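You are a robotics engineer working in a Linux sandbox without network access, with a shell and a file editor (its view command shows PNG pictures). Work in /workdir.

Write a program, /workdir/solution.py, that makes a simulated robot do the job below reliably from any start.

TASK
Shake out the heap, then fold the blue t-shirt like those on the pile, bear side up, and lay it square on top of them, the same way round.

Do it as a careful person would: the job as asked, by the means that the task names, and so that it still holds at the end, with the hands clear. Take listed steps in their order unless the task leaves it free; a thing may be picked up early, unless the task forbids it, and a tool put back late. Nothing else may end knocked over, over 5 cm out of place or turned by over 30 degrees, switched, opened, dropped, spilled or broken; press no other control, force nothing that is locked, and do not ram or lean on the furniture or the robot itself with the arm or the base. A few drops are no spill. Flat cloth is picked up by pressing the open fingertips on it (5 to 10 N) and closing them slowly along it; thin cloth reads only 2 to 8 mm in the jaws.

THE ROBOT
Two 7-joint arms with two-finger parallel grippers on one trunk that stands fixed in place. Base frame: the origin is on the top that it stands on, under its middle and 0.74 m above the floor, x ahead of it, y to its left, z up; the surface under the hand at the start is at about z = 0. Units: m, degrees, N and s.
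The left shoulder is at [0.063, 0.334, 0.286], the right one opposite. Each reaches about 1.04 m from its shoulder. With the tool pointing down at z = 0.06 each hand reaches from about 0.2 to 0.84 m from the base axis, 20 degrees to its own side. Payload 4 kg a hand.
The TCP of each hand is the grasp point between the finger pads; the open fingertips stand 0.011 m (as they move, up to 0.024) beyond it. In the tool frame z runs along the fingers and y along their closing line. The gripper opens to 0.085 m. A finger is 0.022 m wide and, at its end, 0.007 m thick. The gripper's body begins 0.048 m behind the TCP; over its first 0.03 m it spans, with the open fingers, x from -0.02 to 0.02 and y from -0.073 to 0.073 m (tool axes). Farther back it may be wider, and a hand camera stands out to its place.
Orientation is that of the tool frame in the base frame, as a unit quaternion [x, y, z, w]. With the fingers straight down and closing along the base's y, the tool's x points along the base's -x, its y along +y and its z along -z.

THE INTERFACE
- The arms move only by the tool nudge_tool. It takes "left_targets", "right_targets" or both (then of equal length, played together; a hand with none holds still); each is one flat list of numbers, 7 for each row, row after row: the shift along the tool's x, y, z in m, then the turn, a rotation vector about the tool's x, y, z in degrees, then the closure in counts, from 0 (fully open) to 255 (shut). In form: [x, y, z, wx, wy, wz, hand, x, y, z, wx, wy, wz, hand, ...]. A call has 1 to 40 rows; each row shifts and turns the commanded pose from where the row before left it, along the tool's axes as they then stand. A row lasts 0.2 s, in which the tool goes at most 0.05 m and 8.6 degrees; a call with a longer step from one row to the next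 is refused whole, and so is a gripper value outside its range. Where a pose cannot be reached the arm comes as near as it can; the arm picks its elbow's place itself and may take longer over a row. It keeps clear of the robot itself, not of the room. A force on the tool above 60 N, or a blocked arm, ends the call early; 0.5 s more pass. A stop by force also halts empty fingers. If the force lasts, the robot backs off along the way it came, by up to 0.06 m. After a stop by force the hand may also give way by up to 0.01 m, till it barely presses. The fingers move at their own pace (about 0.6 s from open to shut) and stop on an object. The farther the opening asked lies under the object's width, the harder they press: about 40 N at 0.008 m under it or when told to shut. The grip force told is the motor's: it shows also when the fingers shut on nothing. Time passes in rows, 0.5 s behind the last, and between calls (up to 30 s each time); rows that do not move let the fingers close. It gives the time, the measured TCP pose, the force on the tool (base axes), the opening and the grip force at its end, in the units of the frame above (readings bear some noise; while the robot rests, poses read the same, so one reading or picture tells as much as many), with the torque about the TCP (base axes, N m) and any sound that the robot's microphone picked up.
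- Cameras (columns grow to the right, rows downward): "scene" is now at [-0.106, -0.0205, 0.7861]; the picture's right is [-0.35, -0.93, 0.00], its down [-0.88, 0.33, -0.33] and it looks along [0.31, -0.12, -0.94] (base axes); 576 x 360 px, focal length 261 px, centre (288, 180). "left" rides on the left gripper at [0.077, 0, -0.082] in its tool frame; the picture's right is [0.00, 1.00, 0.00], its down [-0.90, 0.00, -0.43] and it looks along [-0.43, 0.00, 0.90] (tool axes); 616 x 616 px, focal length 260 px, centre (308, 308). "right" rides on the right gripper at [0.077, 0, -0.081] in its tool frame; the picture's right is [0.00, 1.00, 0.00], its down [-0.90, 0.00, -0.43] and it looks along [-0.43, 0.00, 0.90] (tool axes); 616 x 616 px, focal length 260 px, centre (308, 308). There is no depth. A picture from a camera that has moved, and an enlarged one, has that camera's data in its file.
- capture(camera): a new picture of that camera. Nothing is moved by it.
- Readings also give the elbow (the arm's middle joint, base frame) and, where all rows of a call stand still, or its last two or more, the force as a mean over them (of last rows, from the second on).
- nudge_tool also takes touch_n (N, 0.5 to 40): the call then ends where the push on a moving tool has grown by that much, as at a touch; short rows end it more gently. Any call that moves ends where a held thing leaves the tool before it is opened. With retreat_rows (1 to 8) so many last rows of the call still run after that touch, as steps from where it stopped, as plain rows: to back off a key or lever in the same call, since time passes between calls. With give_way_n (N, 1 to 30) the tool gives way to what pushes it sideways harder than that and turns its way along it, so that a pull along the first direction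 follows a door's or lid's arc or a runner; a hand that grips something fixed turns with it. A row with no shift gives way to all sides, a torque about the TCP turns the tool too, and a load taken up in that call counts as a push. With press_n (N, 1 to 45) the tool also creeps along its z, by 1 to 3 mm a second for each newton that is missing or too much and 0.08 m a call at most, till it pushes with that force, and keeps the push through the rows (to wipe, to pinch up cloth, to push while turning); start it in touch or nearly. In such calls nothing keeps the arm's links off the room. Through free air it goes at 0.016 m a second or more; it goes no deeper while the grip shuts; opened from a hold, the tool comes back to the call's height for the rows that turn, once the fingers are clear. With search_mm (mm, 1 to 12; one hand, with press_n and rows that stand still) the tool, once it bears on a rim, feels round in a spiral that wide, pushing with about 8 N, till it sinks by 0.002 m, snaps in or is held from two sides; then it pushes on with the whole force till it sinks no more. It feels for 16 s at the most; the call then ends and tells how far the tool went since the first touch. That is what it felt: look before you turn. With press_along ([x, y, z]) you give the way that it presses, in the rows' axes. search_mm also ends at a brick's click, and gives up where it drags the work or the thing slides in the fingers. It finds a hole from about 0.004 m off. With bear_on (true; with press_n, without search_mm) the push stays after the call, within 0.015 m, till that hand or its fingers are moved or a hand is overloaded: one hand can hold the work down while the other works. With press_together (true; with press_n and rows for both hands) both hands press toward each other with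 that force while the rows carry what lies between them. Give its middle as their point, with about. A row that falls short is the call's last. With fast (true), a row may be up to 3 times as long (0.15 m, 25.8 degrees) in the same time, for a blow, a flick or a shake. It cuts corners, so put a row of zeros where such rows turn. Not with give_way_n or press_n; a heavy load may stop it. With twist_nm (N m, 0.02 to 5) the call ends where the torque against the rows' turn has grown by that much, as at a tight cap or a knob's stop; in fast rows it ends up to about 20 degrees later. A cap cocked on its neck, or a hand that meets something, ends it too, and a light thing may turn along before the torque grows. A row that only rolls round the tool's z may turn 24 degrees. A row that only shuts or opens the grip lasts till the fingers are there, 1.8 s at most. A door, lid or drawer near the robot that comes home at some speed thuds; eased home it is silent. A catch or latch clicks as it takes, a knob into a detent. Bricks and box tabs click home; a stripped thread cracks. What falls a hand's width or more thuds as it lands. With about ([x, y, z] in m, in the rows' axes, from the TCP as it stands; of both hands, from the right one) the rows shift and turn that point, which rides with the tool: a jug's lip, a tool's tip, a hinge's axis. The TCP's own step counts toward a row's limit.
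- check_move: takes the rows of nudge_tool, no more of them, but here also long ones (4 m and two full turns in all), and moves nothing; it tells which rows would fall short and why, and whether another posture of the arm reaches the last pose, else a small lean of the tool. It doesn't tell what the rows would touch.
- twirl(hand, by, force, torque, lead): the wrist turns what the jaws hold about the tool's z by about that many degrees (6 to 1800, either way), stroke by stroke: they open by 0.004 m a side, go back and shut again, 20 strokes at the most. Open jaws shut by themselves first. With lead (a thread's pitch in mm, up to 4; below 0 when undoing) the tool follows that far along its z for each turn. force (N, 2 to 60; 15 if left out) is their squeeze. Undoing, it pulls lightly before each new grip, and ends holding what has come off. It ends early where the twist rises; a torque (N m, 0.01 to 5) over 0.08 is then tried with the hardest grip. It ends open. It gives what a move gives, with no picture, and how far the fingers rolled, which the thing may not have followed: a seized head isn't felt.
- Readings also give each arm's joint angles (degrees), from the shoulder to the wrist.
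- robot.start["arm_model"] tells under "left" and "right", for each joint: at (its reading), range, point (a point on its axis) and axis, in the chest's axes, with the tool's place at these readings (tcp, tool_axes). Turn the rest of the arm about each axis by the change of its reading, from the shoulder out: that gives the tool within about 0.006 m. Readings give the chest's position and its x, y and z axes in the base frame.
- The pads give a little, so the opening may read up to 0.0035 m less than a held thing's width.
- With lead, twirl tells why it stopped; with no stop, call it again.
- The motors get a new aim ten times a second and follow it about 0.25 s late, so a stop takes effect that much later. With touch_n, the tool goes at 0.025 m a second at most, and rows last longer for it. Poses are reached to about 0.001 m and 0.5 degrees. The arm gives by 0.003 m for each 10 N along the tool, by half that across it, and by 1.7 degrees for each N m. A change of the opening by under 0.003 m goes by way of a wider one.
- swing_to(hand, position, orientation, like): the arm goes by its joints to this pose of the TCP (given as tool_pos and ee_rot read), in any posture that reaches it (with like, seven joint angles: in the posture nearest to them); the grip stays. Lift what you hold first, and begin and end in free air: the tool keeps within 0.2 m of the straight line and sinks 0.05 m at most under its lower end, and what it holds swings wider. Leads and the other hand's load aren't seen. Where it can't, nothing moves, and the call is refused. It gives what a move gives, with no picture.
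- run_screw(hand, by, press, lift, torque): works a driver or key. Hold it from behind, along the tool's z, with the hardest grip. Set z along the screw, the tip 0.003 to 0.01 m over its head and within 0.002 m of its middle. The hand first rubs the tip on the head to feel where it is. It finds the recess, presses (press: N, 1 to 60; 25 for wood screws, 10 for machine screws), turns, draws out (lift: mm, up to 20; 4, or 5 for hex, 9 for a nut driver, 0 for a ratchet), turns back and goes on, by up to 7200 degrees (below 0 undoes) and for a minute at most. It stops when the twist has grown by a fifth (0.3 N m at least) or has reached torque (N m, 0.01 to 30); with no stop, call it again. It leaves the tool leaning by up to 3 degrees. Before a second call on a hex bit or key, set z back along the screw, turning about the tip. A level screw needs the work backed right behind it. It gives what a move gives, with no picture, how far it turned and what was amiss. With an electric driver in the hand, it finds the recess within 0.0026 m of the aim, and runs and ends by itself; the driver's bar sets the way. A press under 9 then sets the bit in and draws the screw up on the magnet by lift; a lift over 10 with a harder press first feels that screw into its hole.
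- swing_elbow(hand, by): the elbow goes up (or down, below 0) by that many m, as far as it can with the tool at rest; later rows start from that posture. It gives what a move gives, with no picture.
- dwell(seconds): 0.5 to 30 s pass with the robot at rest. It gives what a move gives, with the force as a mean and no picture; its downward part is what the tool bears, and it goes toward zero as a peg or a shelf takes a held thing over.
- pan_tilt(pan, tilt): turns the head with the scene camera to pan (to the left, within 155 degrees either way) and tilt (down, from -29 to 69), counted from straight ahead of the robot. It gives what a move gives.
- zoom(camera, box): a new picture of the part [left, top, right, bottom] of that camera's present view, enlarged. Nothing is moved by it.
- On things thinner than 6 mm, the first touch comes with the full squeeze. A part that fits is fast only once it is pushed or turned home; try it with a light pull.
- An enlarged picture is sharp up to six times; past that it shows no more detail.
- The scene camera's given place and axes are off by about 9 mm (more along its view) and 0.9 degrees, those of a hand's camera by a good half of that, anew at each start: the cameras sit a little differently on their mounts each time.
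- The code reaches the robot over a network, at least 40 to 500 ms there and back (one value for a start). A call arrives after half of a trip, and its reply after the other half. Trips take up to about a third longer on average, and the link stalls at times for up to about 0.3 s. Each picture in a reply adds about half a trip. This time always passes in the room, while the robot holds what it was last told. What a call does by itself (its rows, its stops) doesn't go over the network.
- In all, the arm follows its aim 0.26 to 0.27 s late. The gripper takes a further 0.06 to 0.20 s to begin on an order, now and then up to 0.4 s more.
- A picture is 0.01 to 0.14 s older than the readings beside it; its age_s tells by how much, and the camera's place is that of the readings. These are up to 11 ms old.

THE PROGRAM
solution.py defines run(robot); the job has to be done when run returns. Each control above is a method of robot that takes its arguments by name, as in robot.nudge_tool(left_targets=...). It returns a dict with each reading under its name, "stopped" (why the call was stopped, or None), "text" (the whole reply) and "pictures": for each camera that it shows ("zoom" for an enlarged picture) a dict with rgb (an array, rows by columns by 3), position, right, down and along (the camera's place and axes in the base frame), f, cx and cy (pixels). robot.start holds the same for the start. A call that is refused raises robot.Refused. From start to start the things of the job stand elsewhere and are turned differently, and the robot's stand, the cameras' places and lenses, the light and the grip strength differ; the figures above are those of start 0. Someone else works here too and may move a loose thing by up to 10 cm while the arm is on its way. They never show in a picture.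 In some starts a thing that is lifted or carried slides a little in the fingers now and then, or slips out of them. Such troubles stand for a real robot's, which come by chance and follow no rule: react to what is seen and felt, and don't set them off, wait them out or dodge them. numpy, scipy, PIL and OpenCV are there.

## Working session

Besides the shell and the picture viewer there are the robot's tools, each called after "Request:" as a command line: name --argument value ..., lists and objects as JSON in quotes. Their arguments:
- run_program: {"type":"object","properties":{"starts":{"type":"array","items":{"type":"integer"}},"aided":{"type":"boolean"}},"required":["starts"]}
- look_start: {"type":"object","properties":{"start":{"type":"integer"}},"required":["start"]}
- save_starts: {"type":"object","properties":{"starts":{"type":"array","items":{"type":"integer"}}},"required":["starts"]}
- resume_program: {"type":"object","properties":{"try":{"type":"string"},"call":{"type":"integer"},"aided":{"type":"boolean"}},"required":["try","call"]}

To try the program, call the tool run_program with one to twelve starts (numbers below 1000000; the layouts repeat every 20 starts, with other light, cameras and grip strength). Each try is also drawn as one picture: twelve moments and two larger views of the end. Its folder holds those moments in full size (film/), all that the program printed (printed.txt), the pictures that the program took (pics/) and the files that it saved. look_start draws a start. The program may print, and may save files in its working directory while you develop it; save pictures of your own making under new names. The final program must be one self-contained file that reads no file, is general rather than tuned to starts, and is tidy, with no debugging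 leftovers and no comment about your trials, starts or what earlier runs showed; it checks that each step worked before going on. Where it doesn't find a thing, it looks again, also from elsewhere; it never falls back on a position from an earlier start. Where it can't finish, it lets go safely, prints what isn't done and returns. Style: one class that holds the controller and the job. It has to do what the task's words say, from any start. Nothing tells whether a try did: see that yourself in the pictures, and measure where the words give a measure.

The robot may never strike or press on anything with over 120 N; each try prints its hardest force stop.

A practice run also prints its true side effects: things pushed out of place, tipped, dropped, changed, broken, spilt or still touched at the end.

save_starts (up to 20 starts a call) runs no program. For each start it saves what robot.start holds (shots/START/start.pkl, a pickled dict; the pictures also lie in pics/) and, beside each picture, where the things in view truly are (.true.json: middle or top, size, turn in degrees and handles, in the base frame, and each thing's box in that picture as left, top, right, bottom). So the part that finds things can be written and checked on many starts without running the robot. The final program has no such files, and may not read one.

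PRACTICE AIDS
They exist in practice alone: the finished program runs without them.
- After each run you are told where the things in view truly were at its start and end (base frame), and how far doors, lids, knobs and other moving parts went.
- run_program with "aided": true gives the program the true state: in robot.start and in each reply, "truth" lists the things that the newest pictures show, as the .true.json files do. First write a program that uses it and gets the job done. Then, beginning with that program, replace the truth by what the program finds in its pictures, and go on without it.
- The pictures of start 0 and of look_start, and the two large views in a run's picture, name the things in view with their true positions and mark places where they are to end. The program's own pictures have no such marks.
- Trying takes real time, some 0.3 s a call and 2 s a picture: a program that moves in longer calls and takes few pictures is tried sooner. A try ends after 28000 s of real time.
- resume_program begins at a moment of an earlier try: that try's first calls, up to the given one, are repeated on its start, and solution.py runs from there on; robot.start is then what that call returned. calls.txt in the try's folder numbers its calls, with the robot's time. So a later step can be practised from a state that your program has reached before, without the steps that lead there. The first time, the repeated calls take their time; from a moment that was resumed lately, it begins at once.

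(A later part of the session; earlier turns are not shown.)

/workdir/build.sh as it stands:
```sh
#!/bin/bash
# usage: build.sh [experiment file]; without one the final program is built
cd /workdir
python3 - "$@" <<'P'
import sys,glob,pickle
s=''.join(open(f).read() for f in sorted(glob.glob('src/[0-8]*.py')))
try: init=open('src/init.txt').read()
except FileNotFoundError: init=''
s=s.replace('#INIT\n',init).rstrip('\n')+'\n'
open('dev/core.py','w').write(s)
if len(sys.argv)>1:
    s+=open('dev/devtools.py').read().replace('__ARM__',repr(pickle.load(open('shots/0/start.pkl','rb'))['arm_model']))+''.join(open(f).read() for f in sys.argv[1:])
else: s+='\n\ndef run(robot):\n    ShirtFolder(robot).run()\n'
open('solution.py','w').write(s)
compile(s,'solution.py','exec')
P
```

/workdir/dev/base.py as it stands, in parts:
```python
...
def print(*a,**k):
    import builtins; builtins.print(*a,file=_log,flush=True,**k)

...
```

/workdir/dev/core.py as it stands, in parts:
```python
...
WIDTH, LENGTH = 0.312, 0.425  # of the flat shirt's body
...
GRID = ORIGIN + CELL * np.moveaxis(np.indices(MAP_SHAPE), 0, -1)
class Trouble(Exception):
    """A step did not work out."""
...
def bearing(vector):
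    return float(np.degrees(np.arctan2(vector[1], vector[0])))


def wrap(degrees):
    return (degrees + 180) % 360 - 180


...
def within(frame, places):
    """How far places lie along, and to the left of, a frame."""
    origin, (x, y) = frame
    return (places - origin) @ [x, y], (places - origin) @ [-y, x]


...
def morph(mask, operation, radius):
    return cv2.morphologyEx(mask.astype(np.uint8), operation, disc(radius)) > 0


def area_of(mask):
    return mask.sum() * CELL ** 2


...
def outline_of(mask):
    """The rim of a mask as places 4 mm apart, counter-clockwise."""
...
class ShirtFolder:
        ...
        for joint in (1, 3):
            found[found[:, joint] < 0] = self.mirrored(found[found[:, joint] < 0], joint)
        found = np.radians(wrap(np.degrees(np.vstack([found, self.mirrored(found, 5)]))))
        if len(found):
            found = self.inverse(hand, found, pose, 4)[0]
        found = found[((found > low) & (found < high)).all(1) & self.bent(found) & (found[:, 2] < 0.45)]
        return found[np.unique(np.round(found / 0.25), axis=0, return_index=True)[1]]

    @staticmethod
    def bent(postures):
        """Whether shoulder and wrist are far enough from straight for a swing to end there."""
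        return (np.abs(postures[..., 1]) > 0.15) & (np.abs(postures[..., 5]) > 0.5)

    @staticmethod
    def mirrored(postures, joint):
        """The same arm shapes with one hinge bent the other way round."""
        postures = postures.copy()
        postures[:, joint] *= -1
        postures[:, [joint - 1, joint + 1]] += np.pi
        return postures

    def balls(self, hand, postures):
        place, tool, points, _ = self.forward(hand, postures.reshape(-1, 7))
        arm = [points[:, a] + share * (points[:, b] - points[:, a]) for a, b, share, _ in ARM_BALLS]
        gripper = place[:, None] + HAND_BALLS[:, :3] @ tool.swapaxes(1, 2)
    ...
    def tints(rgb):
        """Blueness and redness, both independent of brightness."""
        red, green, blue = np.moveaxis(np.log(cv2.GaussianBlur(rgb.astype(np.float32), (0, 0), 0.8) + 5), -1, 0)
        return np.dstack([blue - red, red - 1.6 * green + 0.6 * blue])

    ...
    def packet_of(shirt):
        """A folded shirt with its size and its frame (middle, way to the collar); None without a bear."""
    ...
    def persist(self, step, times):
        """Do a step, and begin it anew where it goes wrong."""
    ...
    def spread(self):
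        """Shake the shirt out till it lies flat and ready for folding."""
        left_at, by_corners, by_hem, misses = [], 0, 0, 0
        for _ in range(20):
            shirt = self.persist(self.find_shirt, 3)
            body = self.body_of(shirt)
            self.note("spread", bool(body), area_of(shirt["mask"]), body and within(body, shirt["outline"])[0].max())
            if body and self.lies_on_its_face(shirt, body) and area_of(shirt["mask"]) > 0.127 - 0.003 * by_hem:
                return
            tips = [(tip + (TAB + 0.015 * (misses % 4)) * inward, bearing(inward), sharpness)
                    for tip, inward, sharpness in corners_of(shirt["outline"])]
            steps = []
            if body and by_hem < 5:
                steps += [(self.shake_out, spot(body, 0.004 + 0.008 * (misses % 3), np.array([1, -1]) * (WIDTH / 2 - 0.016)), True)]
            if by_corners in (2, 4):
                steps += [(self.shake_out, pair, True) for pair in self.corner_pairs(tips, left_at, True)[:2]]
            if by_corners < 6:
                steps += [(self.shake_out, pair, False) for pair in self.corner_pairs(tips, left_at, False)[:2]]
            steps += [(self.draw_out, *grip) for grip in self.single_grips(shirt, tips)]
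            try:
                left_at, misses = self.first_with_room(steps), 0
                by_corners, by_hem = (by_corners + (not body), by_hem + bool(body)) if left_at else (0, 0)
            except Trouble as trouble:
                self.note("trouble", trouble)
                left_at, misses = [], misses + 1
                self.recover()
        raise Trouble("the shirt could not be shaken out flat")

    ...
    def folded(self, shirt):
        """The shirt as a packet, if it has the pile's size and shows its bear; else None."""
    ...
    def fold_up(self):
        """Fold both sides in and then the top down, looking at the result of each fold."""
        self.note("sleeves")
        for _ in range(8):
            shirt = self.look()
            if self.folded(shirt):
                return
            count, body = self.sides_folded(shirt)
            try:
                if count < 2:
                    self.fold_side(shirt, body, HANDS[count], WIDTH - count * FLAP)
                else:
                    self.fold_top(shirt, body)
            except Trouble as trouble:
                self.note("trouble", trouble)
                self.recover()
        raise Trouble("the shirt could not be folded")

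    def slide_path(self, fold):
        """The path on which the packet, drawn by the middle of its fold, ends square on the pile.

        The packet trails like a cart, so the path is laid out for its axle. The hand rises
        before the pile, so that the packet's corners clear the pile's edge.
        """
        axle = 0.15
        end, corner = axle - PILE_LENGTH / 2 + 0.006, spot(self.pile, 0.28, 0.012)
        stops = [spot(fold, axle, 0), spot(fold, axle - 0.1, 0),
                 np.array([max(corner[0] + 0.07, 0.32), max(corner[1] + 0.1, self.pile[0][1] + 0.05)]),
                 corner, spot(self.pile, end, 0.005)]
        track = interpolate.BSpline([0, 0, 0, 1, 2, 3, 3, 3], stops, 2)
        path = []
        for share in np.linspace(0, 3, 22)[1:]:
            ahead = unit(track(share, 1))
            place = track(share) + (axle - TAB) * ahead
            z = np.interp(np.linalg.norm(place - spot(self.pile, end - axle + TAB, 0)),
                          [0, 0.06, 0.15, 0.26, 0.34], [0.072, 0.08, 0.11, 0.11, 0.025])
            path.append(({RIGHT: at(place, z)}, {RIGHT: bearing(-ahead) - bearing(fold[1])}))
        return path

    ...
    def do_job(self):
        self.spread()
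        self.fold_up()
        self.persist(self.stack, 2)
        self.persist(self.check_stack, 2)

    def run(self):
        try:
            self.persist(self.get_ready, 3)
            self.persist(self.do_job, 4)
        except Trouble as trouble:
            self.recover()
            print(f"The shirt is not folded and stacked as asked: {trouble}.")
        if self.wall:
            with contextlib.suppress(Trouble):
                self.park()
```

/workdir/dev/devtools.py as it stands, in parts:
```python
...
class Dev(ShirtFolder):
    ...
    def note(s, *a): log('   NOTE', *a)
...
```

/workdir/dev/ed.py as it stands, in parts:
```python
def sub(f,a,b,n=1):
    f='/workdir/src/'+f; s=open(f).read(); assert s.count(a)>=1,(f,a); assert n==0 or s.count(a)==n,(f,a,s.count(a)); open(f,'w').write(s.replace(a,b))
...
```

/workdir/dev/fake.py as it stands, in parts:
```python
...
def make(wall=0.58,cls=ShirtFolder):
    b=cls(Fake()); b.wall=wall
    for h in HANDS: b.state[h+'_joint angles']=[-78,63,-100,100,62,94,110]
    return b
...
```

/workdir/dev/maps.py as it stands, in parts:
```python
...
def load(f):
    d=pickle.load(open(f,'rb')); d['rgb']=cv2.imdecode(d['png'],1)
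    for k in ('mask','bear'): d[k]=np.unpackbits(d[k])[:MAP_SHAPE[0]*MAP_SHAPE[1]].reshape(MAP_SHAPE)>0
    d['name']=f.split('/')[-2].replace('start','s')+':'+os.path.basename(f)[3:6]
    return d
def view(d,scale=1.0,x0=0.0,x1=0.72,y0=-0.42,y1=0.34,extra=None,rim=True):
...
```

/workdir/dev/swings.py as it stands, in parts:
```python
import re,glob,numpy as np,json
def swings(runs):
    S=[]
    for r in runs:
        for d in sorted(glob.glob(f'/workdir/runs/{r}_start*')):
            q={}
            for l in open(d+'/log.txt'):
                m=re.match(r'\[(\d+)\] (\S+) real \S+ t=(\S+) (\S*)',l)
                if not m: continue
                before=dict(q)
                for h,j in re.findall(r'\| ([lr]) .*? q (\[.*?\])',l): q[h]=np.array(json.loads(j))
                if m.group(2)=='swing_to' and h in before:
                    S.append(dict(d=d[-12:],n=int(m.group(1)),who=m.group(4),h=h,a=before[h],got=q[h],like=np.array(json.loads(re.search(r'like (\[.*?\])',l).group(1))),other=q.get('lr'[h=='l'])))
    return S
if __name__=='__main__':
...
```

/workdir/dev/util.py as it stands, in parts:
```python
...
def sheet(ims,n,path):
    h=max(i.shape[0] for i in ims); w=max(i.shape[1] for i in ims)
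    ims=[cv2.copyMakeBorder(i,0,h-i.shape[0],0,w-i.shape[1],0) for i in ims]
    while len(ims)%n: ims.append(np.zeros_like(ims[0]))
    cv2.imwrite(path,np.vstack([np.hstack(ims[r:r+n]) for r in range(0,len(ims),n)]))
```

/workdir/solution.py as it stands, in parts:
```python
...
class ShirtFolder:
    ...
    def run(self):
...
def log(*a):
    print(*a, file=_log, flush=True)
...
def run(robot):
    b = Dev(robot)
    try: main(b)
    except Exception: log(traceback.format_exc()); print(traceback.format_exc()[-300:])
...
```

```bash
cd /workdir && cat > /tmp/b7.py <<'E'
import os; os.environ['OMP_NUM_THREADS']=os.environ['OPENBLAS_NUM_THREADS']='1'
import sys,re,json; sys.path.insert(0,'/workdir/dev')
from maps import *
from fake import *
b=make(); ims=[]
for d in [d for r in sys.argv[1:] for d in sorted(glob.glob(f'/workdir/runs/{r}_start*'))]:
    L=open(d+'/log.txt').read().split('\n'); n=0
    for l in L:
        m=re.match(r'\[(\d+)\]',l)
        if m: n=int(m.group(1))
        if m and ' zoom' in l and 'stack' in l:
            D=load(f'{d}/map{n:03d}.pkl')
            sh=dict(mask=D['mask'],bear=D['bear'],outline=outline_of(D['mask']),middle=GRID[D['mask']].mean(0)); p=b.packet_of(sh)
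            if not p: continue
            al,ac=within(p['frame'],GRID[p['bear']])
            slant = np.degrees(np.arctan2(2 * np.cov(al, ac)[0, 1], al.var() - ac.var())) / 2
            print(d[-12:],n,np.round(p['size'],3),'fill %.2f'%(area_of(D['mask'])/np.prod(p['size'])),'bear %.4f al %.3f ac %.3f slant %.0f'%(area_of(p['bear']),al.mean(),ac.mean(),slant))
            x,y=p['frame'][0]; ims.append(view(D,1.9,x-0.15,x+0.15,y-0.15,y+0.15,rim=False)[:280,:280])
util.sheet(ims,6,'/workdir/pics/a.png')
E
python3 /tmp/b7.py 023 024
```

```text
023_start100 207 [0.227 0.218] fill 0.85 bear 0.0083 al -0.051 ac 0.014 slant -3
023_start101 260 [0.214 0.212] fill 0.88 bear 0.0030 al -0.011 ac 0.007 slant -20
023_start103 198 [0.221 0.188] fill 0.94 bear 0.0077 al -0.032 ac -0.006 slant -4
023_start104 208 [0.209 0.212] fill 0.89 bear 0.0067 al -0.053 ac 0.009 slant 3
023_start105 239 [0.214 0.197] fill 0.87 bear 0.0073 al -0.052 ac -0.004 slant -7
023_start107 245 [0.216 0.187] fill 0.94 bear 0.0066 al -0.052 ac 0.001 slant -2
023_start111 222 [0.212 0.214] fill 0.91 bear 0.0058 al -0.055 ac 0.008 slant 1
023_start112 243 [0.218 0.204] fill 0.91 bear 0.0062 al -0.037 ac -0.010 slant -6
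023_start113 227 [0.214 0.212] fill 0.89 bear 0.0068 al -0.049 ac -0.005 slant 0
023_start115 236 [0.208 0.194] fill 0.92 bear 0.0076 al -0.046 ac 0.003 slant -4
023_start117 262 [0.192 0.218] fill 0.91 bear 0.0062 al -0.040 ac 0.005 slant -2
023_start118 274 [0.221 0.199] fill 0.91 bear 0.0070 al -0.038 ac -0.009 slant 3
024_start120 214 [0.224 0.206] fill 0.91 bear 0.0080 al -0.049 ac 0.003 slant -1
024_start122 215 [0.218 0.19 ] fill 0.94 bear 0.0083 al -0.032 ac -0.010 slant -3
024_start126 213 [0.209 0.191] fill 0.92 bear 0.0092 al -0.034 ac -0.005 slant 2
024_start127 214 [0.225 0.201] fill 0.84 bear 0.0068 al -0.048 ac 0.002 slant 3
024_start128 318 [0.225 0.205] fill 0.82 bear 0.0074 al -0.042 ac -0.005 slant 0
024_start129 278 [0.224 0.202] fill 0.94 bear 0.0086 al -0.043 ac 0.004 slant 1
024_start130 206 [0.23 0.21] fill 0.91 bear 0.0074 al -0.050 ac 0.005 slant -2
024_start133 251 [0.217 0.194] fill 0.94 bear 0.0081 al -0.035 ac -0.002 slant -3
024_start134 209 [0.218 0.204] fill 0.88 bear 0.0078 al -0.049 ac -0.001 slant 2
024_start137 247 [0.214 0.187] fill 0.94 bear 0.0076 al -0.036 ac -0.003 slant -5
024_start138 279 [0.218 0.189] fill 0.92 bear 0.0075 al -0.034 ac -0.002 slant -4
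024_start139 204 [0.218 0.217] fill 0.90 bear 0.0080 al -0.051 ac 0.008 slant -2
```

View /workdir/pics/a.png

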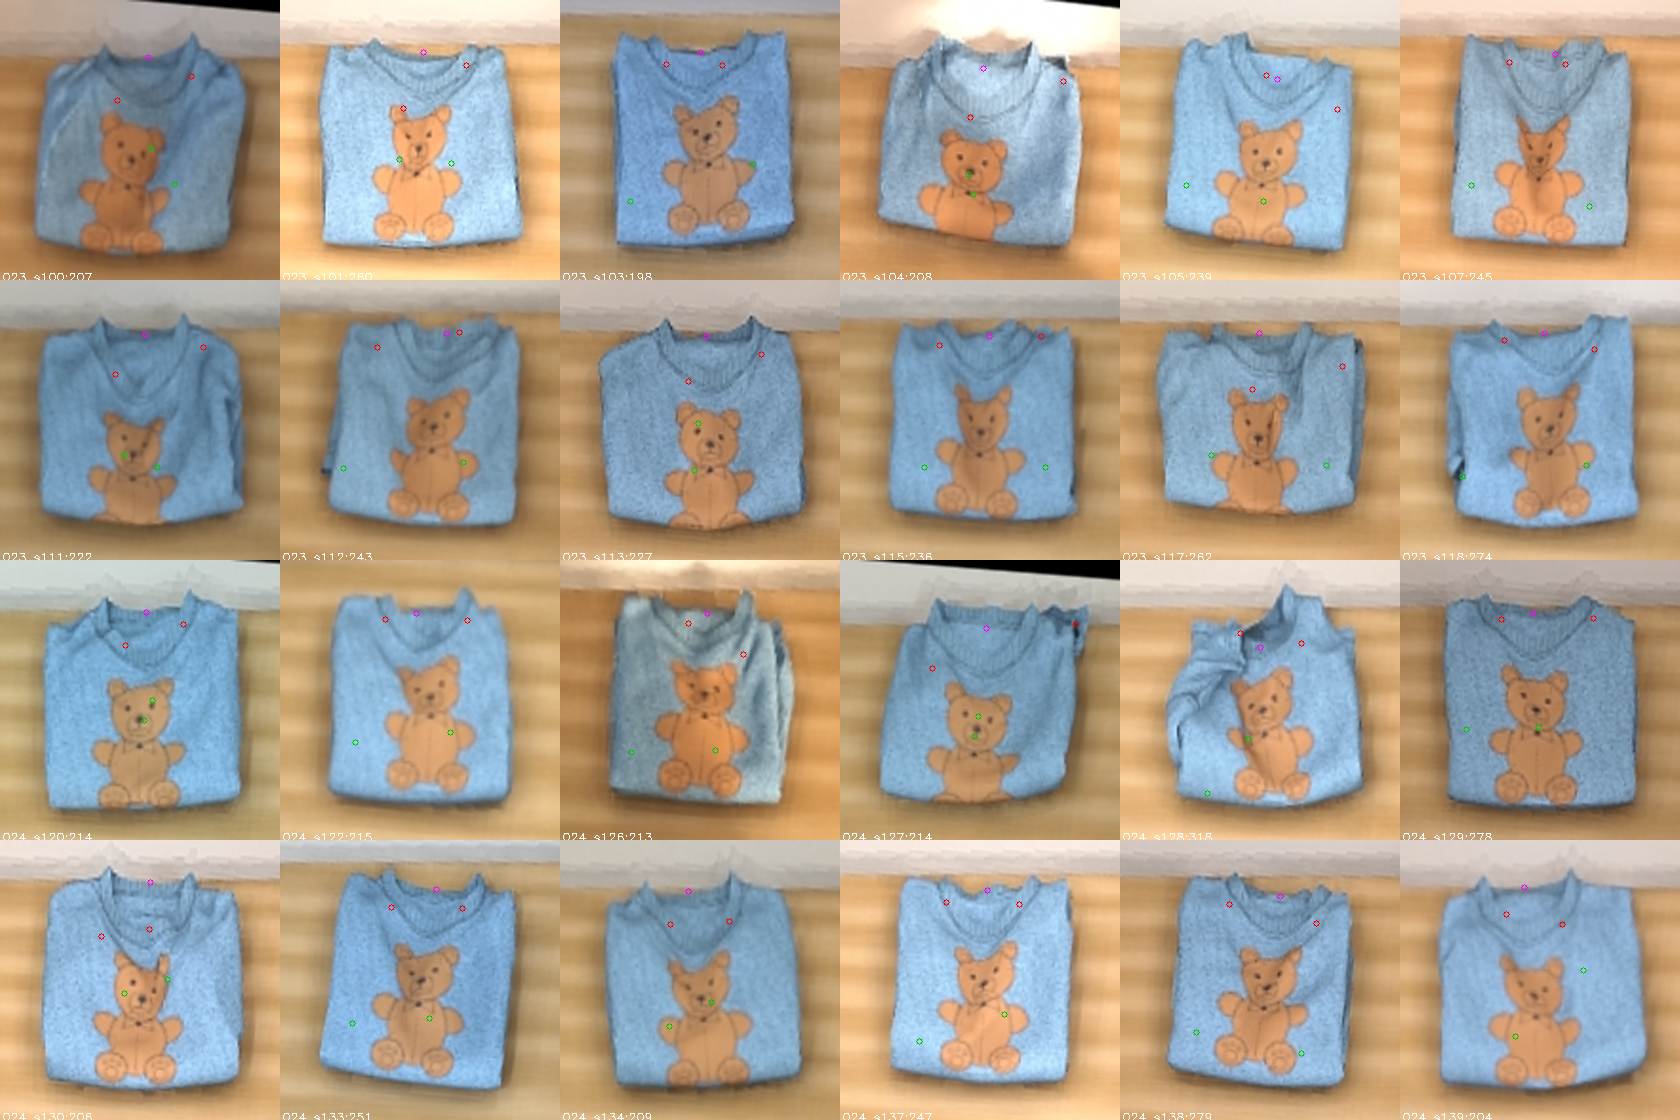

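```bash
cd /workdir && cat dev/devtools.py | head -80; cat > /tmp/b8.py <<'E'
import os; os.environ['OMP_NUM_THREADS']=os.environ['OPENBLAS_NUM_THREADS']='1'
import sys,re,json; sys.path.insert(0,'/workdir/dev')
from maps import *
from fake import *
b=make(); ims=[]
for d in [d for r in sys.argv[1:] for d in sorted(glob.glob(f'/workdir/runs/{r}_start*'))]:
    L=open(d+'/log.txt').read().split('\n'); n=0; out=[]
    for l in L:
        m=re.match(r'\[(\d+)\]',l)
        if m: n=int(m.group(1))
        if m and ' zoom' in l and ('stack' in l or 'fold_up' in l) and os.path.exists(f'{d}/map{n:03d}.pkl'):
            D=load(f'{d}/map{n:03d}.pkl')
            bl=b.tints(D['rgb'])[...,0]-D['wood'][0]
            a=[int(1e4*area_of(morph(D['mask']&(bl<t),cv2.MORPH_OPEN,3))) for t in (0.35,0.45,0.55)]
            out.append('/'.join(map(str,a)))
    print(d[-12:],*out,'blue pct',np.round(np.percentile(bl[morph(D['mask']&~morph(D['bear'],cv2.MORPH_DILATE,4),cv2.MORPH_ERODE,3)],[2,50]),2),'bear',np.round(np.percentile(bl[D['bear']],50),2) if D['bear'].any() else '')
E
python3 /tmp/b8.py 019 020 023 024
```

```text
import time, pickle, traceback
_log = open('log.txt', 'w')
def log(*a):
    print(*a, file=_log, flush=True)
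np.set_printoptions(precision=3, suppress=True, linewidth=200)
ARM = __ARM__
CAP = 900
class Dev(ShirtFolder):
    n = 0
    def __init__(s, robot):
        if 'arm_model' not in robot.start: robot.start['arm_model'] = ARM
        super().__init__(robot); s.t0 = s.state['t']
        s.variant = int(robot.start['pictures']['scene']['rgb'].sum()) if 'scene' in robot.start.get('pictures', {}) else 0
        for h in HANDS:
            w = s.state[h + '_gripper_width']; s.grip[h] = SHUT if s.state[h + '_finger_force'] > 5 else int(np.clip(255 * (1 - w / 0.085), 0, 255))
    def call(s, name, **k):
        t = time.time()
        if s.state['t'] > s.t0 + CAP: raise RuntimeError('time cap')
        try: o = super().call(name, **k)
        except Trouble as e:
            s.n += 1; log(f'[{s.n}] REFUSED', name, e); raise
        s.n += 1
        msg = f"[{s.n}] {name} real {time.time()-t:.1f} t={s.state['t']} " + '<'.join(f.name for f in traceback.extract_stack()[::-1][1:5] if f.name not in ('move', 'swing', 'travel','run','main','<module>'))
        if o.get('stopped'): msg += ' STOP ' + o['stopped']
        for h in HANDS:
            if k.get('hand') == h or h + '_targets' in k:
                msg += f" | {h[0]} {s.state[h+'_tool_pos']} w {s.state[h+'_gripper_width']} F {s.state[h+'_ft_force']} q {np.round(s.state[h+'_joint angles']).astype(int).tolist()} m {float(s.margins(h, s.joints(h), s.balls(h, s.joints(h))).min()):.3f}"
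                if name == 'nudge_tool': msg += f" e {np.linalg.norm(s.measured(h)[0]-s.goal[h][0])*1000:.1f}"
                if 'like' in k: msg += f" dq {np.abs(np.array(k['like'])-s.state[h+'_joint angles']).max():.0f} like {np.round(k['like']).astype(int).tolist()}"
        for line in o['text'].split('\n'):
            if any(w in line for w in ('leant', 'hardest', 'sound', 'heard', 'short')): msg += ' !! ' + line
        log(msg)
        if 'truth' in o and name in ('capture', 'zoom'):
            t = s.truth()
            if t: log('   truth', {k: t.get(k) for k in ('own_corners', 'neck', 'lies_open', 'top_z')})
        return o
    def note(s, *a): log('   NOTE', *a)
    def note_map(s, rgb, mask, bear):
        pickle.dump(dict(png=cv2.imencode('.png', rgb)[1], mask=np.packbits(mask), bear=np.packbits(bear), truth=s.state.get('truth'), wall=s.wall, wood=s.wood, mount=s.mount, pile=s.pile, lane=s.lane), open(f'map{s.n:03d}.pkl', 'wb'))
    def truth(s, name='blue t-shirt'):
        for t in s.state.get('truth', []):
            if t['name'] == name: return t
    def refine(s, way, p, u):
        t = time.process_time(); r = super().refine(way, p, u)
        d = max(np.degrees(np.linalg.norm(turn_between(a[h][1], b[h][1]))) for a, b in zip(way, r[1]) for h in p)
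        if d > 1 or r[0] < 0.008: log(f'   plan room {r[0]:.3f} under way {u} lean {d:.0f} cpu {time.process_time()-t:.2f}')
        return r
    def route(s, h, e, w):
        t = time.process_time(); r = super().route(h, e, w)
        if len(r) > 1: log(f'   route {len(r)} cpu {time.process_time()-t:.2f}')
        return r
def run(robot):
    b = Dev(robot)
    try: main(b)
    except Exception: log(traceback.format_exc()); print(traceback.format_exc()[-300:])
def restore(b):
    b.wall, b.wood, b.mount = STATE['wall'], np.array(STATE['wood']), np.array(STATE['mount'])
    b.pile = tuple(np.array(x) for x in STATE['pile']); b.lane = STATE['lane']; b.head = b.capture('scene')Traceback (most recent call last):
  File "/tmp/b8.py", line 16, in <module>
    print(d[-12:],*out,'blue pct',np.round(np.percentile(bl[morph(D['mask']&~morph(D['bear'],cv2.MORPH_DILATE,4),cv2.MORPH_ERODE,3)],[2,50]),2),'bear',np.round(np.percentile(bl[D['bear']],50),2) if D['bear'].any() else '')
                                                         ^^
NameError: name 'bl' is not defined. Did you mean: 'b'?
```

```bash
cd /workdir && sed -i 's/^    print(d\[-12:\]/    if out: print(d[-12:]/' /tmp/b8.py && python3 /tmp/b8.py 017 018 019 020 021 022 023 024
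```

```text
/019_start12 34/36/39 blue pct [0.9  0.94] bear -0.07
/019_start14 62/65/68 blue pct [0.94 0.99] bear -0.07
s/019_start2 0/0/0 blue pct [0.94 0.99] bear 
s/019_start4 53/56/58 blue pct [0.91 0.93] bear -0.1
s/019_start8 42/44/46 blue pct [0.92 0.94] bear -0.1
/020_start10 0/0/0 0/0/0 0/0/0 68/72/76 68/72/75 blue pct [0.92 0.94] bear -0.08
/020_start13 0/0/0 0/0/0 0/0/0 65/69/72 65/69/72 blue pct [0.91 0.95] bear -0.06
/020_start15 0/0/0 0/0/0 0/0/0 0/0/0 0/0/0 0/0/0 84/88/92 84/88/92 blue pct [0.92 0.98] bear -0.07
/020_start16 0/0/0 0/0/0 0/0/0 75/79/83 75/79/83 blue pct [0.9  0.92] bear -0.1
/020_start17 0/0/0 0/0/0 0/0/0 0/0/0 0/0/0 0/0/0 0/0/0 0/0/0 0/0/0 blue pct [0.96 0.98] bear 
/020_start18 0/0/0 0/0/0 0/0/0 60/63/67 60/63/66 blue pct [0.9  0.94] bear -0.08
s/020_start5 0/0/0 0/0/0 0/0/0 0/0/0 0/0/0 0/0/0 0/0/0 65/67/71 65/67/71 blue pct [0.93 0.97] bear -0.08
s/020_start6 0/0/0 0/0/0 0/0/0 0/0/0 0/0/0 88/92/97 88/92/97 blue pct [0.91 0.96] bear -0.06
s/020_start7 0/0/0 0/0/0 0/0/0 0/0/0 0/0/0 0/0/0 0/0/0 0/0/0 0/0/0 83/86/90 83/86/90 blue pct [0.92 0.98] bear -0.07
s/020_start9 0/0/0 0/0/0 0/0/0 57/61/64 57/61/64 blue pct [0.93 0.95] bear -0.09
023_start100 0/0/0 0/0/0 0/0/0 69/73/77 72/75/78 blue pct [0.9  1.01] bear -0.13
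023_start101 0/0/0 0/0/0 0/0/0 53/56/59 70/74/77 blue pct [0.1  0.92] bear -0.1
023_start103 0/0/0 0/0/0 0/0/0 85/89/95 85/89/95 blue pct [0.89 0.93] bear -0.09
023_start104 0/0/0 0/0/0 0/0/0 63/66/68 63/66/68 blue pct [0.87 0.93] bear -0.12
023_start105 0/0/0 0/0/0 0/0/0 65/69/73 65/69/73 blue pct [0.89 0.92] bear -0.09
023_start107 0/0/0 0/0/0 0/0/0 70/73/77 70/73/77 blue pct [0.91 0.93] bear -0.07
023_start111 0/0/0 0/0/0 0/0/0 53/56/59 53/56/59 blue pct [0.93 0.98] bear -0.08
023_start112 0/0/0 0/0/0 0/0/0 79/83/87 79/83/87 blue pct [0.95 0.98] bear -0.07
023_start113 0/0/0 0/0/0 0/0/0 62/66/68 62/66/68 blue pct [0.92 0.95] bear -0.09
023_start115 0/0/0 0/0/0 0/0/0 70/74/78 70/74/78 blue pct [0.93 0.97] bear -0.09
023_start117 0/0/0 0/0/0 0/0/0 59/62/65 59/61/65 blue pct [0.93 0.95] bear -0.08
023_start118 0/0/0 0/0/0 0/0/0 75/81/84 75/81/84 blue pct [0.92 0.96] bear -0.09
024_start120 0/0/0 0/0/0 0/0/0 70/75/78 70/75/78 blue pct [0.91 1.  ] bear -0.04
024_start122 0/0/0 0/0/0 0/0/0 83/87/93 83/87/93 blue pct [0.88 0.92] bear -0.09
024_start126 0/0/0 0/0/0 0/0/0 92/96/101 91/96/100 blue pct [0.81 0.89] bear -0.19
024_start127 0/0/0 0/0/0 0/0/0 60/64/66 61/63/66 blue pct [0.91 0.95] bear -0.07
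024_start128 0/0/0 0/0/0 0/0/0 76/80/84 76/80/84 blue pct [0.89 0.93] bear -0.07
024_start129 0/0/0 0/0/0 0/0/0 87/91/95 87/91/95 blue pct [0.92 0.95] bear -0.09
024_start130 0/0/0 0/0/0 0/0/0 75/79/83 75/78/83 blue pct [0.9  0.93] bear -0.07
024_start133 0/0/0 0/0/0 0/0/0 82/87/90 82/87/90 blue pct [0.94 0.96] bear -0.06
024_start134 0/0/0 0/0/0 0/0/0 70/74/78 70/74/78 blue pct [0.89 0.93] bear -0.1
024_start137 0/0/0 0/0/0 0/0/0 79/83/88 79/83/87 blue pct [0.85 0.9 ] bear -0.09
024_start138 0/0/0 0/0/0 0/0/0 76/80/85 76/80/85 blue pct [0.91 0.93] bear -0.09
024_start139 0/0/0 0/0/0 0/0/0 71/76/80 71/76/80 blue pct [0.88 0.92] bear -0.1
```

```bash
cd /workdir && cp -r src /tmp/src_024 && cat dev/ed.py && cat dev/all.py && python3 - <<'E'
import sys; sys.path.insert(0,'dev')
from ed import *
sub(J,'''    @staticmethod
    def lies_on_its_face(shirt, body):
        """Whether the shirt lies at full length with its bear down and its neck toward the robot."""
        return (area_of(shirt["bear"]) < 0.0005 and abs(wrap(bearing(body[1]) - 180)) < 15
                and within(body, shirt["outline"])[0].max() > LENGTH - 0.05)
''','''    @staticmethod
    def lies_ready(shirt, body, slack):
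        """Whether the shirt lies at full size, less a share of slack, bear down and neck toward the robot."""
        along, across = within(body, shirt["outline"])
        shoulders = [along[np.abs(across - out) < 0.005].max(initial=0) for out in (-0.085, 0.085)]
        return (area_of(shirt["bear"]) < 0.0005 and abs(wrap(bearing(body[1]) - 180)) < 15
                and min(shoulders) > (LENGTH - 0.02) * (1 - slack)
                and area_of(shirt["mask"]) > 0.127 * (1 - 1.5 * slack))
''')
sub(J,'''        for _ in range(20):
            shirt = self.persist(self.find_shirt, 3)''','''        for shakes in range(24):
            shirt = self.persist(self.find_shirt, 3)''')
sub(J,'''            if body and self.lies_on_its_face(shirt, body) and area_of(shirt["mask"]) > 0.127 - 0.003 * by_hem:''','''            if body and self.lies_ready(shirt, body, 0.004 * shakes):''')
sub(J,'''            if self.folded(shirt):
                return
''','''            packet = self.folded(shirt)
            if packet:
                return packet
''')
sub(J,'''        self.spread()
        self.fold_up()
        self.persist(self.stack, 2)
''','''        self.spread()
        self.check_neat(self.fold_up())
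        self.persist(self.stack, 2)
        with contextlib.suppress(Trouble):
            self.persist(self.smooth_out, 2)
''')
sub(J,'''    def slide_path(self, fold):''','''    def check_neat(self, packet):
        """Have a packet that is not square folded anew, but no more than twice."""
        self.note("fill", area_of(packet["mask"]) / packet["size"].prod())
        if area_of(packet["mask"]) < 0.855 * packet["size"].prod() and self.refolds < 2:
            self.refolds += 1
            raise Trouble("the folded shirt is not square")

    def slide_path(self, fold):''')
sub(J,'self.persist(self.do_job, 4)','self.persist(self.do_job, 5)')
open('src/init.txt','a').write('        self.refolds = 0\n')
E
cat src/init.txt
```

```text
def sub(f,a,b,n=1):
    f='/workdir/src/'+f; s=open(f).read(); assert s.count(a)>=1,(f,a); assert n==0 or s.count(a)==n,(f,a,s.count(a)); open(f,'w').write(s.replace(a,b))
def between(f,a,b,new):
    f='/workdir/src/'+f; s=open(f).read(); i=s.index(a); j=s.index(b,i) if b else len(s); open(f,'w').write(s[:i]+new+s[j:])
H,M,V,A,J='00_head.py','20_motion.py','30_vision.py','40_handle.py','50_job.py'
def main(b):
    b.run()
        self.mount = np.zeros(6)
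        self.wood = None
        self.pile = None
        self.lane = 0.0
        self.reached_pile = False
        self.refolds = 0
```

```bash
cd /workdir && python3 - <<'E'
s=open('build.sh').read()
s=s.replace("else: s+='\\n\\ndef run(robot)","""else:
    import re
    s=re.sub(r' *if packet:\\n *self\\.note\\(.*\\n','',s)
    s=re.sub(r'except Trouble as trouble:\\n *self\\.note\\(.*\\n','except Trouble:\\n',s)
    s=re.sub(r'(?m)^ *self\\.note(_map)?\\(.*\\n','',s)
    s+='\\n\\ndef run(robot)""")
open('build.sh','w').write(s)
E
./build.sh && grep -n 'note\|as trouble' solution.py; python3 -m pyflakes solution.py 2>&1 | head; awk 'length>110' solution.py | wc -l; tail -30 solution.py
```

```text
402:            except Trouble as trouble:
1315:        except Trouble as trouble:
python3.13: No module named pyflakes
12
        if top is None:
            raise Trouble("the shirt does not lie folded on the pile")
        along, across = within(self.pile, GRID[top["bear"]])
        slant = np.degrees(np.arctan2(2 * np.cov(along, across)[0, 1], along.var() - across.var())) / 2
        overhang = area_of(top["mask"] & self.off_pile(0.03))
        if not (-0.08 < along.mean() < 0 and abs(across.mean()) < 0.03 and abs(slant) < 20 and overhang < 0.001):
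            raise Trouble("the shirt does not lie square on the pile")

    def do_job(self):
        self.spread()
        self.check_neat(self.fold_up())
        self.persist(self.stack, 2)
        with contextlib.suppress(Trouble):
            self.persist(self.smooth_out, 2)
        self.persist(self.check_stack, 2)

    def run(self):
        try:
            self.persist(self.get_ready, 3)
            self.persist(self.do_job, 5)
        except Trouble as trouble:
            self.recover()
            print(f"The shirt is not folded and stacked as asked: {trouble}.")
        if self.wall:
            with contextlib.suppress(Trouble):
                self.park()


def run(robot):
    ShirtFolder(robot).run()
```

Request:
run_program --starts '[200,201,202,203,204,205,206,207,208,209,210,211]'

```text
start 200: the program ran to its end; ended at 622 s after 289 calls; force stops 0; side effects: none; picture: runs/025_start200/film.png
truly, at the start (base frame, m): blue t-shirt middle [0.109, -0.093, 0.032], its own corners (two of the hem, then the upper outer ends) [[0.105, -0.014, 0.001], [0.114, -0.086, 0.001], [0.011, -0.142, 0.001], [0.186, -0.038, 0.001]], the middle of its top edge [0.087, -0.177, 0.005], 20% lying open; folded blue t-shirt middle [0.07, -0.556, 0.04], turned -79.0 degrees
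truly, at the end (base frame, m): blue t-shirt middle [0.087, -0.547, 0.063], its own corners (two of the hem, then the upper outer ends) [[0.175, -0.497, 0.06], [0.183, -0.548, 0.059], [0.1, -0.557, 0.056], [0.069, -0.454, 0.049]], the middle of its top edge [0.196, -0.521, 0.071], 29% lying open; guest towel middle [0.347, 0.449, 0.023], its own corners [[0.472, 0.478, 0.001], [0.359, 0.491, 0.004], [0.201, 0.506, 0.003], [0.334, 0.407, 0.017]], 18% lying open; folded blue t-shirt middle [0.069, -0.556, 0.04], turned -79.0 degrees; folded blue t-shirt middle [0.081, -0.544, 0.019], turned -82.0 degrees; stacking board middle [0.075, -0.55, 0.005], turned -81.0 degrees

start 201: the program ran to its end; ended at 808 s after 343 calls; force stops 0; side effects: none; picture: runs/025_start201/film.png
truly, at the start (base frame, m): blue t-shirt middle [0.041, -0.137, 0.032], its own corners (two of the hem, then the upper outer ends) [[0.046, -0.216, 0.001], [0.036, -0.144, 0.001], [0.139, -0.088, 0.001], [-0.036, -0.192, 0.001]], the middle of its top edge [0.063, -0.053, 0.005], 21% lying open
truly, at the end (base frame, m): blue t-shirt middle [-0.007, -0.57, 0.065], its own corners (two of the hem, then the upper outer ends) [[0.101, -0.556, 0.073], [0.067, -0.686, 0.036], [-0.066, -0.584, 0.056], [-0.024, -0.522, 0.059]], the middle of its top edge [0.094, -0.607, 0.058], 27% lying open; guest towel middle [0.297, 0.399, 0.023], its own corners [[0.422, 0.428, 0.001], [0.309, 0.441, 0.004], [0.151, 0.456, 0.003], [0.284, 0.357, 0.017]], 18% lying open; folded blue t-shirt middle [-0.003, -0.564, 0.019], turned -114.0 degrees; folded blue t-shirt middle [-0.018, -0.565, 0.04], turned -112.0 degrees; stacking board middle [-0.004, -0.566, 0.005], turned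 -113.0 degrees

start 202: the program ran to its end; ended at 558 s after 235 calls; force stops 0; side effects: none; picture: runs/025_start202/film.png
truly, at the start (base frame, m): blue t-shirt middle [0.191, -0.187, 0.032], its own corners (two of the hem, then the upper outer ends) [[0.196, -0.266, 0.001], [0.186, -0.194, 0.001], [0.289, -0.137, 0.001], [0.114, -0.242, 0.001]], the middle of its top edge [0.213, -0.103, 0.005], 21% lying open; folded blue t-shirt middle [0.253, -0.599, 0.04], turned -69.0 degrees; folded blue t-shirt middle [0.261, -0.59, 0.019], turned -72.0 degrees; stacking board middle [0.256, -0.593, 0.005], turned -71.0 degrees
truly, at the end (base frame, m): blue t-shirt middle [0.268, -0.596, 0.062], its own corners (two of the hem, then the upper outer ends) [[0.351, -0.54, 0.056], [0.386, -0.597, 0.037], [0.27, -0.659, 0.068], [0.253, -0.569, 0.066]], the middle of its top edge [0.364, -0.564, 0.055], 28% lying open; guest towel middle [0.447, 0.349, 0.023], its own corners [[0.572, 0.378, 0.001], [0.459, 0.391, 0.004], [0.301, 0.406, 0.003], [0.434, 0.307, 0.017]], 18% lying open; folded blue t-shirt middle [0.26, -0.591, 0.019], turned -72.0 degrees; folded blue t-shirt middle [0.241, -0.604, 0.04], turned -71.0 degrees; stacking board middle [0.256, -0.593, 0.005], turned -71.0 degrees

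start 203: the program ran to its end; ended at 551 s after 238 calls; force stops 0; side effects: none; picture: runs/025_start203/film.png
truly, at the start (base frame, m): blue t-shirt middle [0.191, -0.187, 0.032], its own corners (two of the hem, then the upper outer ends) [[0.196, -0.266, 0.001], [0.186, -0.194, 0.001], [0.289, -0.137, 0.001], [0.114, -0.242, 0.001]], the middle of its top edge [0.213, -0.103, 0.005], 21% lying open; folded blue t-shirt middle [0.247, -0.611, 0.04], turned -119.0 degrees; folded blue t-shirt middle [0.255, -0.608, 0.019], turned -122.0 degrees; stacking board middle [0.253, -0.61, 0.005], turned -121.0 degrees
truly, at the end (base frame, m): blue t-shirt middle [0.25, -0.613, 0.065], its own corners (two of the hem, then the upper outer ends) [[0.37, -0.618, 0.067], [0.324, -0.688, 0.059], [0.198, -0.676, 0.07], [0.248, -0.541, 0.065]], the middle of its top edge [0.348, -0.654, 0.069], 26% lying open; guest towel middle [0.447, 0.349, 0.023], its own corners [[0.572, 0.378, 0.001], [0.459, 0.391, 0.004], [0.301, 0.406, 0.003], [0.434, 0.307, 0.017]], 18% lying open; folded blue t-shirt middle [0.242, -0.608, 0.04], turned -119.0 degrees; folded blue t-shirt middle [0.254, -0.607, 0.019], turned -122.0 degrees; stacking board middle [0.253, -0.61, 0.005], turned -121.0 degrees

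start 204: the program ran to its end; ended at 824 s after 317 calls; force stops 2, the hardest at 60 N; side effects: none; picture: runs/025_start204/film.png
truly, at the start (base frame, m): blue t-shirt middle [0.041, -0.137, 0.032], its own corners (two of the hem, then the upper outer ends) [[0.046, -0.216, 0.001], [0.036, -0.144, 0.001], [0.139, -0.088, 0.001], [-0.036, -0.192, 0.001]], the middle of its top edge [0.063, -0.053, 0.005], 21% lying open
truly, at the end (base frame, m): blue t-shirt middle [0.039, -0.583, 0.065], its own corners (two of the hem, then the upper outer ends) [[0.135, -0.573, 0.046], [0.094, -0.65, 0.063], [0.032, -0.64, 0.07], [0.005, -0.497, 0.062]], the middle of its top edge [0.143, -0.595, 0.063], 25% lying open; guest towel middle [0.297, 0.399, 0.023], its own corners [[0.422, 0.428, 0.001], [0.309, 0.441, 0.004], [0.151, 0.456, 0.003], [0.284, 0.357, 0.017]], 18% lying open; folded blue t-shirt middle [0.028, -0.581, 0.019], turned -112.0 degrees; stacking board middle [0.032, -0.584, 0.005], turned -111.0 degrees; folded blue t-shirt middle [0.001, -0.577, 0.04], turned -110.0 degrees

start 205: the program ran to its end; ended at 561 s after 252 calls; force stops 0; side effects: none; picture: runs/025_start205/film.png
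truly, at the start (base frame, m): blue t-shirt middle [0.041, -0.137, 0.032], its own corners (two of the hem, then the upper outer ends) [[0.045, -0.216, 0.001], [0.036, -0.144, 0.001], [0.139, -0.088, 0.001], [-0.036, -0.192, 0.001]], the middle of its top edge [0.063, -0.053, 0.005], 21% lying open
truly, at the end (base frame, m): blue t-shirt middle [-0.012, -0.632, 0.065], its own corners (two of the hem, then the upper outer ends) [[0.076, -0.611, 0.066], [0.088, -0.649, 0.062], [-0.019, -0.649, 0.06], [-0.009, -0.61, 0.062]], the middle of its top edge [0.089, -0.608, 0.067], 28% lying open; guest towel middle [0.297, 0.399, 0.023], its own corners [[0.422, 0.428, 0.001], [0.309, 0.44, 0.004], [0.151, 0.456, 0.003], [0.284, 0.356, 0.017]], 18% lying open; folded blue t-shirt middle [-0.002, -0.635, 0.04], turned -81.0 degrees; folded blue t-shirt middle [0.012, -0.624, 0.019], turned -83.0 degrees; stacking board middle [0.006, -0.63, 0.005], turned -82.0 degrees

start 206: the program ran to its end; ended at 552 s after 222 calls; force stops 0; side effects: none; picture: runs/025_start206/film.png
truly, at the start (base frame, m): blue t-shirt middle [0.191, -0.187, 0.032], its own corners (two of the hem, then the upper outer ends) [[0.196, -0.266, 0.001], [0.186, -0.194, 0.001], [0.289, -0.137, 0.001], [0.114, -0.242, 0.001]], the middle of its top edge [0.213, -0.103, 0.005], 21% lying open; folded blue t-shirt middle [0.194, -0.617, 0.04], turned -63.0 degrees; folded blue t-shirt middle [0.201, -0.613, 0.019], turned -66.0 degrees; stacking board middle [0.197, -0.611, 0.005], turned -64.0 degrees
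truly, at the end (base frame, m): blue t-shirt middle [0.187, -0.622, 0.064], its own corners (two of the hem, then the upper outer ends) [[0.256, -0.577, 0.06], [0.298, -0.615, 0.064], [0.18, -0.665, 0.062], [0.202, -0.599, 0.056]], the middle of its top edge [0.288, -0.572, 0.059], 29% lying open; guest towel middle [0.447, 0.349, 0.023], its own corners [[0.572, 0.378, 0.001], [0.459, 0.391, 0.004], [0.301, 0.406, 0.003], [0.434, 0.307, 0.017]], 18% lying open; folded blue t-shirt middle [0.192, -0.618, 0.04], turned -63.0 degrees; folded blue t-shirt middle [0.2, -0.613, 0.019], turned -66.0 degrees; stacking board middle [0.197, -0.611, 0.005], turned -64.0 degrees

start 207: the program ran to its end; ended at 1256 s after 520 calls; force stops 0; side effects: none; picture: runs/025_start207/film.png
truly, at the start (base frame, m): blue t-shirt middle [0.041, -0.137, 0.032], its own corners (two of the hem, then the upper outer ends) [[0.045, -0.216, 0.001], [0.036, -0.144, 0.001], [0.139, -0.088, 0.001], [-0.036, -0.192, 0.001]], the middle of its top edge [0.063, -0.053, 0.005], 21% lying open
truly, at the end (base frame, m): blue t-shirt middle [-0.024, -0.582, 0.065], its own corners (two of the hem, then the upper outer ends) [[0.039, -0.568, 0.078], [0.088, -0.616, 0.076], [-0.055, -0.629, 0.066], [-0.062, -0.51, 0.062]], the middle of its top edge [0.075, -0.588, 0.068], 26% lying open; guest towel middle [0.297, 0.399, 0.023], its own corners [[0.422, 0.428, 0.001], [0.309, 0.44, 0.004], [0.151, 0.456, 0.003], [0.284, 0.356, 0.017]], 18% lying open; folded blue t-shirt middle [-0.032, -0.577, 0.04], turned -75.0 degrees; folded blue t-shirt middle [-0.018, -0.563, 0.019], turned -78.0 degrees; stacking board middle [-0.024, -0.57, 0.005], turned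 -76.0 degrees

start 208: the program ran to its end; ended at 767 s after 303 calls; force stops 0; side effects: none; picture: runs/025_start208/film.png
truly, at the start (base frame, m): blue t-shirt middle [0.109, -0.093, 0.032], its own corners (two of the hem, then the upper outer ends) [[0.105, -0.014, 0.001], [0.114, -0.086, 0.001], [0.011, -0.142, 0.001], [0.186, -0.038, 0.001]], the middle of its top edge [0.087, -0.177, 0.005], 20% lying open; folded blue t-shirt middle [0.077, -0.575, 0.04], turned -99.0 degrees
truly, at the end (base frame, m): blue t-shirt middle [0.083, -0.571, 0.065], its own corners (two of the hem, then the upper outer ends) [[0.174, -0.571, 0.063], [0.169, -0.618, 0.061], [0.056, -0.581, 0.066], [0.066, -0.492, 0.062]], the middle of its top edge [0.186, -0.6, 0.05], 26% lying open; guest towel middle [0.347, 0.449, 0.023], its own corners [[0.472, 0.478, 0.001], [0.359, 0.49, 0.004], [0.201, 0.506, 0.003], [0.334, 0.406, 0.017]], 18% lying open; folded blue t-shirt middle [0.074, -0.575, 0.04], turned -99.0 degrees; folded blue t-shirt middle [0.087, -0.578, 0.019], turned -101.0 degrees; stacking board middle [0.083, -0.571, 0.005], turned -100.0 degrees

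start 209: the program ran to its end; ended at 763 s after 312 calls; force stops 0; side effects: none; picture: runs/025_start209/film.png
truly, at the start (base frame, m): blue t-shirt middle [0.109, -0.093, 0.032], its own corners (two of the hem, then the upper outer ends) [[0.105, -0.014, 0.001], [0.114, -0.086, 0.001], [0.011, -0.142, 0.001], [0.186, -0.038, 0.001]], the middle of its top edge [0.087, -0.177, 0.005], 20% lying open
truly, at the end (base frame, m): blue t-shirt middle [0.074, -0.555, 0.064], its own corners (two of the hem, then the upper outer ends) [[0.151, -0.492, 0.063], [0.204, -0.608, 0.045], [0.042, -0.586, 0.061], [0.047, -0.512, 0.066]], the middle of its top edge [0.181, -0.543, 0.059], 28% lying open; guest towel middle [0.347, 0.449, 0.023], its own corners [[0.472, 0.478, 0.001], [0.359, 0.491, 0.004], [0.201, 0.506, 0.003], [0.334, 0.407, 0.017]], 18% lying open; folded blue t-shirt middle [0.07, -0.562, 0.04], turned -73.0 degrees; folded blue t-shirt middle [0.081, -0.55, 0.019], turned -75.0 degrees; stacking board middle [0.076, -0.555, 0.005], turned -74.0 degrees

start 210: the program ran to its end; ended at 860 s after 372 calls; force stops 0; side effects: none; picture: runs/025_start210/film.png
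truly, at the start (base frame, m): blue t-shirt middle [0.109, -0.093, 0.032], its own corners (two of the hem, then the upper outer ends) [[0.105, -0.014, 0.001], [0.114, -0.086, 0.001], [0.011, -0.142, 0.001], [0.186, -0.038, 0.001]], the middle of its top edge [0.087, -0.177, 0.005], 20% lying open; folded blue t-shirt middle [0.082, -0.535, 0.04], turned -90.0 degrees; folded blue t-shirt middle [0.092, -0.532, 0.019], turned -93.0 degrees; stacking board middle [0.087, -0.53, 0.005], turned -91.0 degrees
truly, at the end (base frame, m): blue t-shirt middle [0.078, -0.529, 0.065], its own corners (two of the hem, then the upper outer ends) [[0.175, -0.507, 0.058], [0.176, -0.563, 0.06], [0.067, -0.537, 0.055], [0.083, -0.503, 0.057]], the middle of its top edge [0.192, -0.54, 0.055], 29% lying open; guest towel middle [0.347, 0.449, 0.023], its own corners [[0.472, 0.478, 0.001], [0.359, 0.49, 0.004], [0.201, 0.506, 0.003], [0.334, 0.406, 0.017]], 18% lying open; folded blue t-shirt middle [0.09, -0.532, 0.019], turned -93.0 degrees; folded blue t-shirt middle [0.073, -0.535, 0.04], turned -90.0 degrees; stacking board middle [0.087, -0.53, 0.005], turned -91.0 degrees

start 211: the program ran to its end; ended at 546 s after 247 calls; force stops 0; side effects: none; picture: runs/025_start211/film.png
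truly, at the start (base frame, m): blue t-shirt middle [0.059, -0.143, 0.032], its own corners (two of the hem, then the upper outer ends) [[0.055, -0.064, 0.001], [0.064, -0.136, 0.001], [-0.039, -0.192, 0.001], [0.136, -0.088, 0.001]], the middle of its top edge [0.037, -0.227, 0.005], 20% lying open; folded blue t-shirt middle [0.067, -0.559, 0.04], turned -89.0 degrees; folded blue t-shirt middle [0.077, -0.555, 0.019], turned -91.0 degrees; stacking board middle [0.073, -0.555, 0.005], turned -90.0 degrees
truly, at the end (base frame, m): blue t-shirt middle [0.062, -0.557, 0.064], its own corners (two of the hem, then the upper outer ends) [[0.159, -0.538, 0.064], [0.168, -0.611, 0.056], [0.04, -0.535, 0.058], [0.084, -0.574, 0.069]], the middle of its top edge [0.171, -0.548, 0.059], 29% lying open; guest towel middle [0.297, 0.399, 0.023], its own corners [[0.422, 0.428, 0.001], [0.309, 0.441, 0.004], [0.151, 0.456, 0.003], [0.284, 0.357, 0.017]], 18% lying open; folded blue t-shirt middle [0.067, -0.559, 0.04], turned -89.0 degrees; folded blue t-shirt middle [0.077, -0.555, 0.019], turned -91.0 degrees; stacking board middle [0.073, -0.555, 0.005], turned -90.0 degrees
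```

```bash
cd /workdir && cp solution.py /tmp/final_025.py && ls runs/025_start204 runs/025_start204/pics | head -70 | tr '\n' ' '; cat runs/025_start*/printed.txt | head; head -5 runs/025_start204/calls.txt | cut -c1-300; grep -n -i 'stop' runs/025_start*/calls.txt | cut -c1-300
```

```text
runs/025_start204: calls.txt film film.png pics printed.txt solution.py  runs/025_start204/pics: 000_left.json 000_left.png 000_right.json 000_right.png 000_scene.json 000_scene.png 002_scene.json 002_scene.png 040_scene.json 040_scene.png 046_zoom.json 046_zoom.png 053_zoom.json 053_zoom.png 058_zoom.json 058_zoom.png 064_zoom.json 064_zoom.png 069_zoom.json 069_zoom.png 071_scene.json 071_scene.png 076_right.json 076_right.png 081_right.json 081_right.png 089_zoom.json 089_zoom.png 106_zoom.json 106_zoom.png 119_zoom.json 119_zoom.png 127_zoom.json 127_zoom.png 145_zoom.json 145_zoom.png 153_zoom.json 153_zoom.png 172_zoom.json 172_zoom.png 193_zoom.json 193_zoom.png 211_zoom.json 211_zoom.png 221_zoom.json 221_zoom.png 240_zoom.json 240_zoom.png 253_zoom.json 253_zoom.png 254_zoom.json 254_zoom.png 278_zoom.json 278_zoom.png 303_zoom.json 303_zoom.png 326_zoom.json 326_zoom.png 332_right.json 332_right.png 337_zoom.json 1 1.4 s pan_tilt
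2 1.8 s capture
3 3.9 s nudge_tool
4 5.5 s swing_to
5 6.9 s swing_to
```

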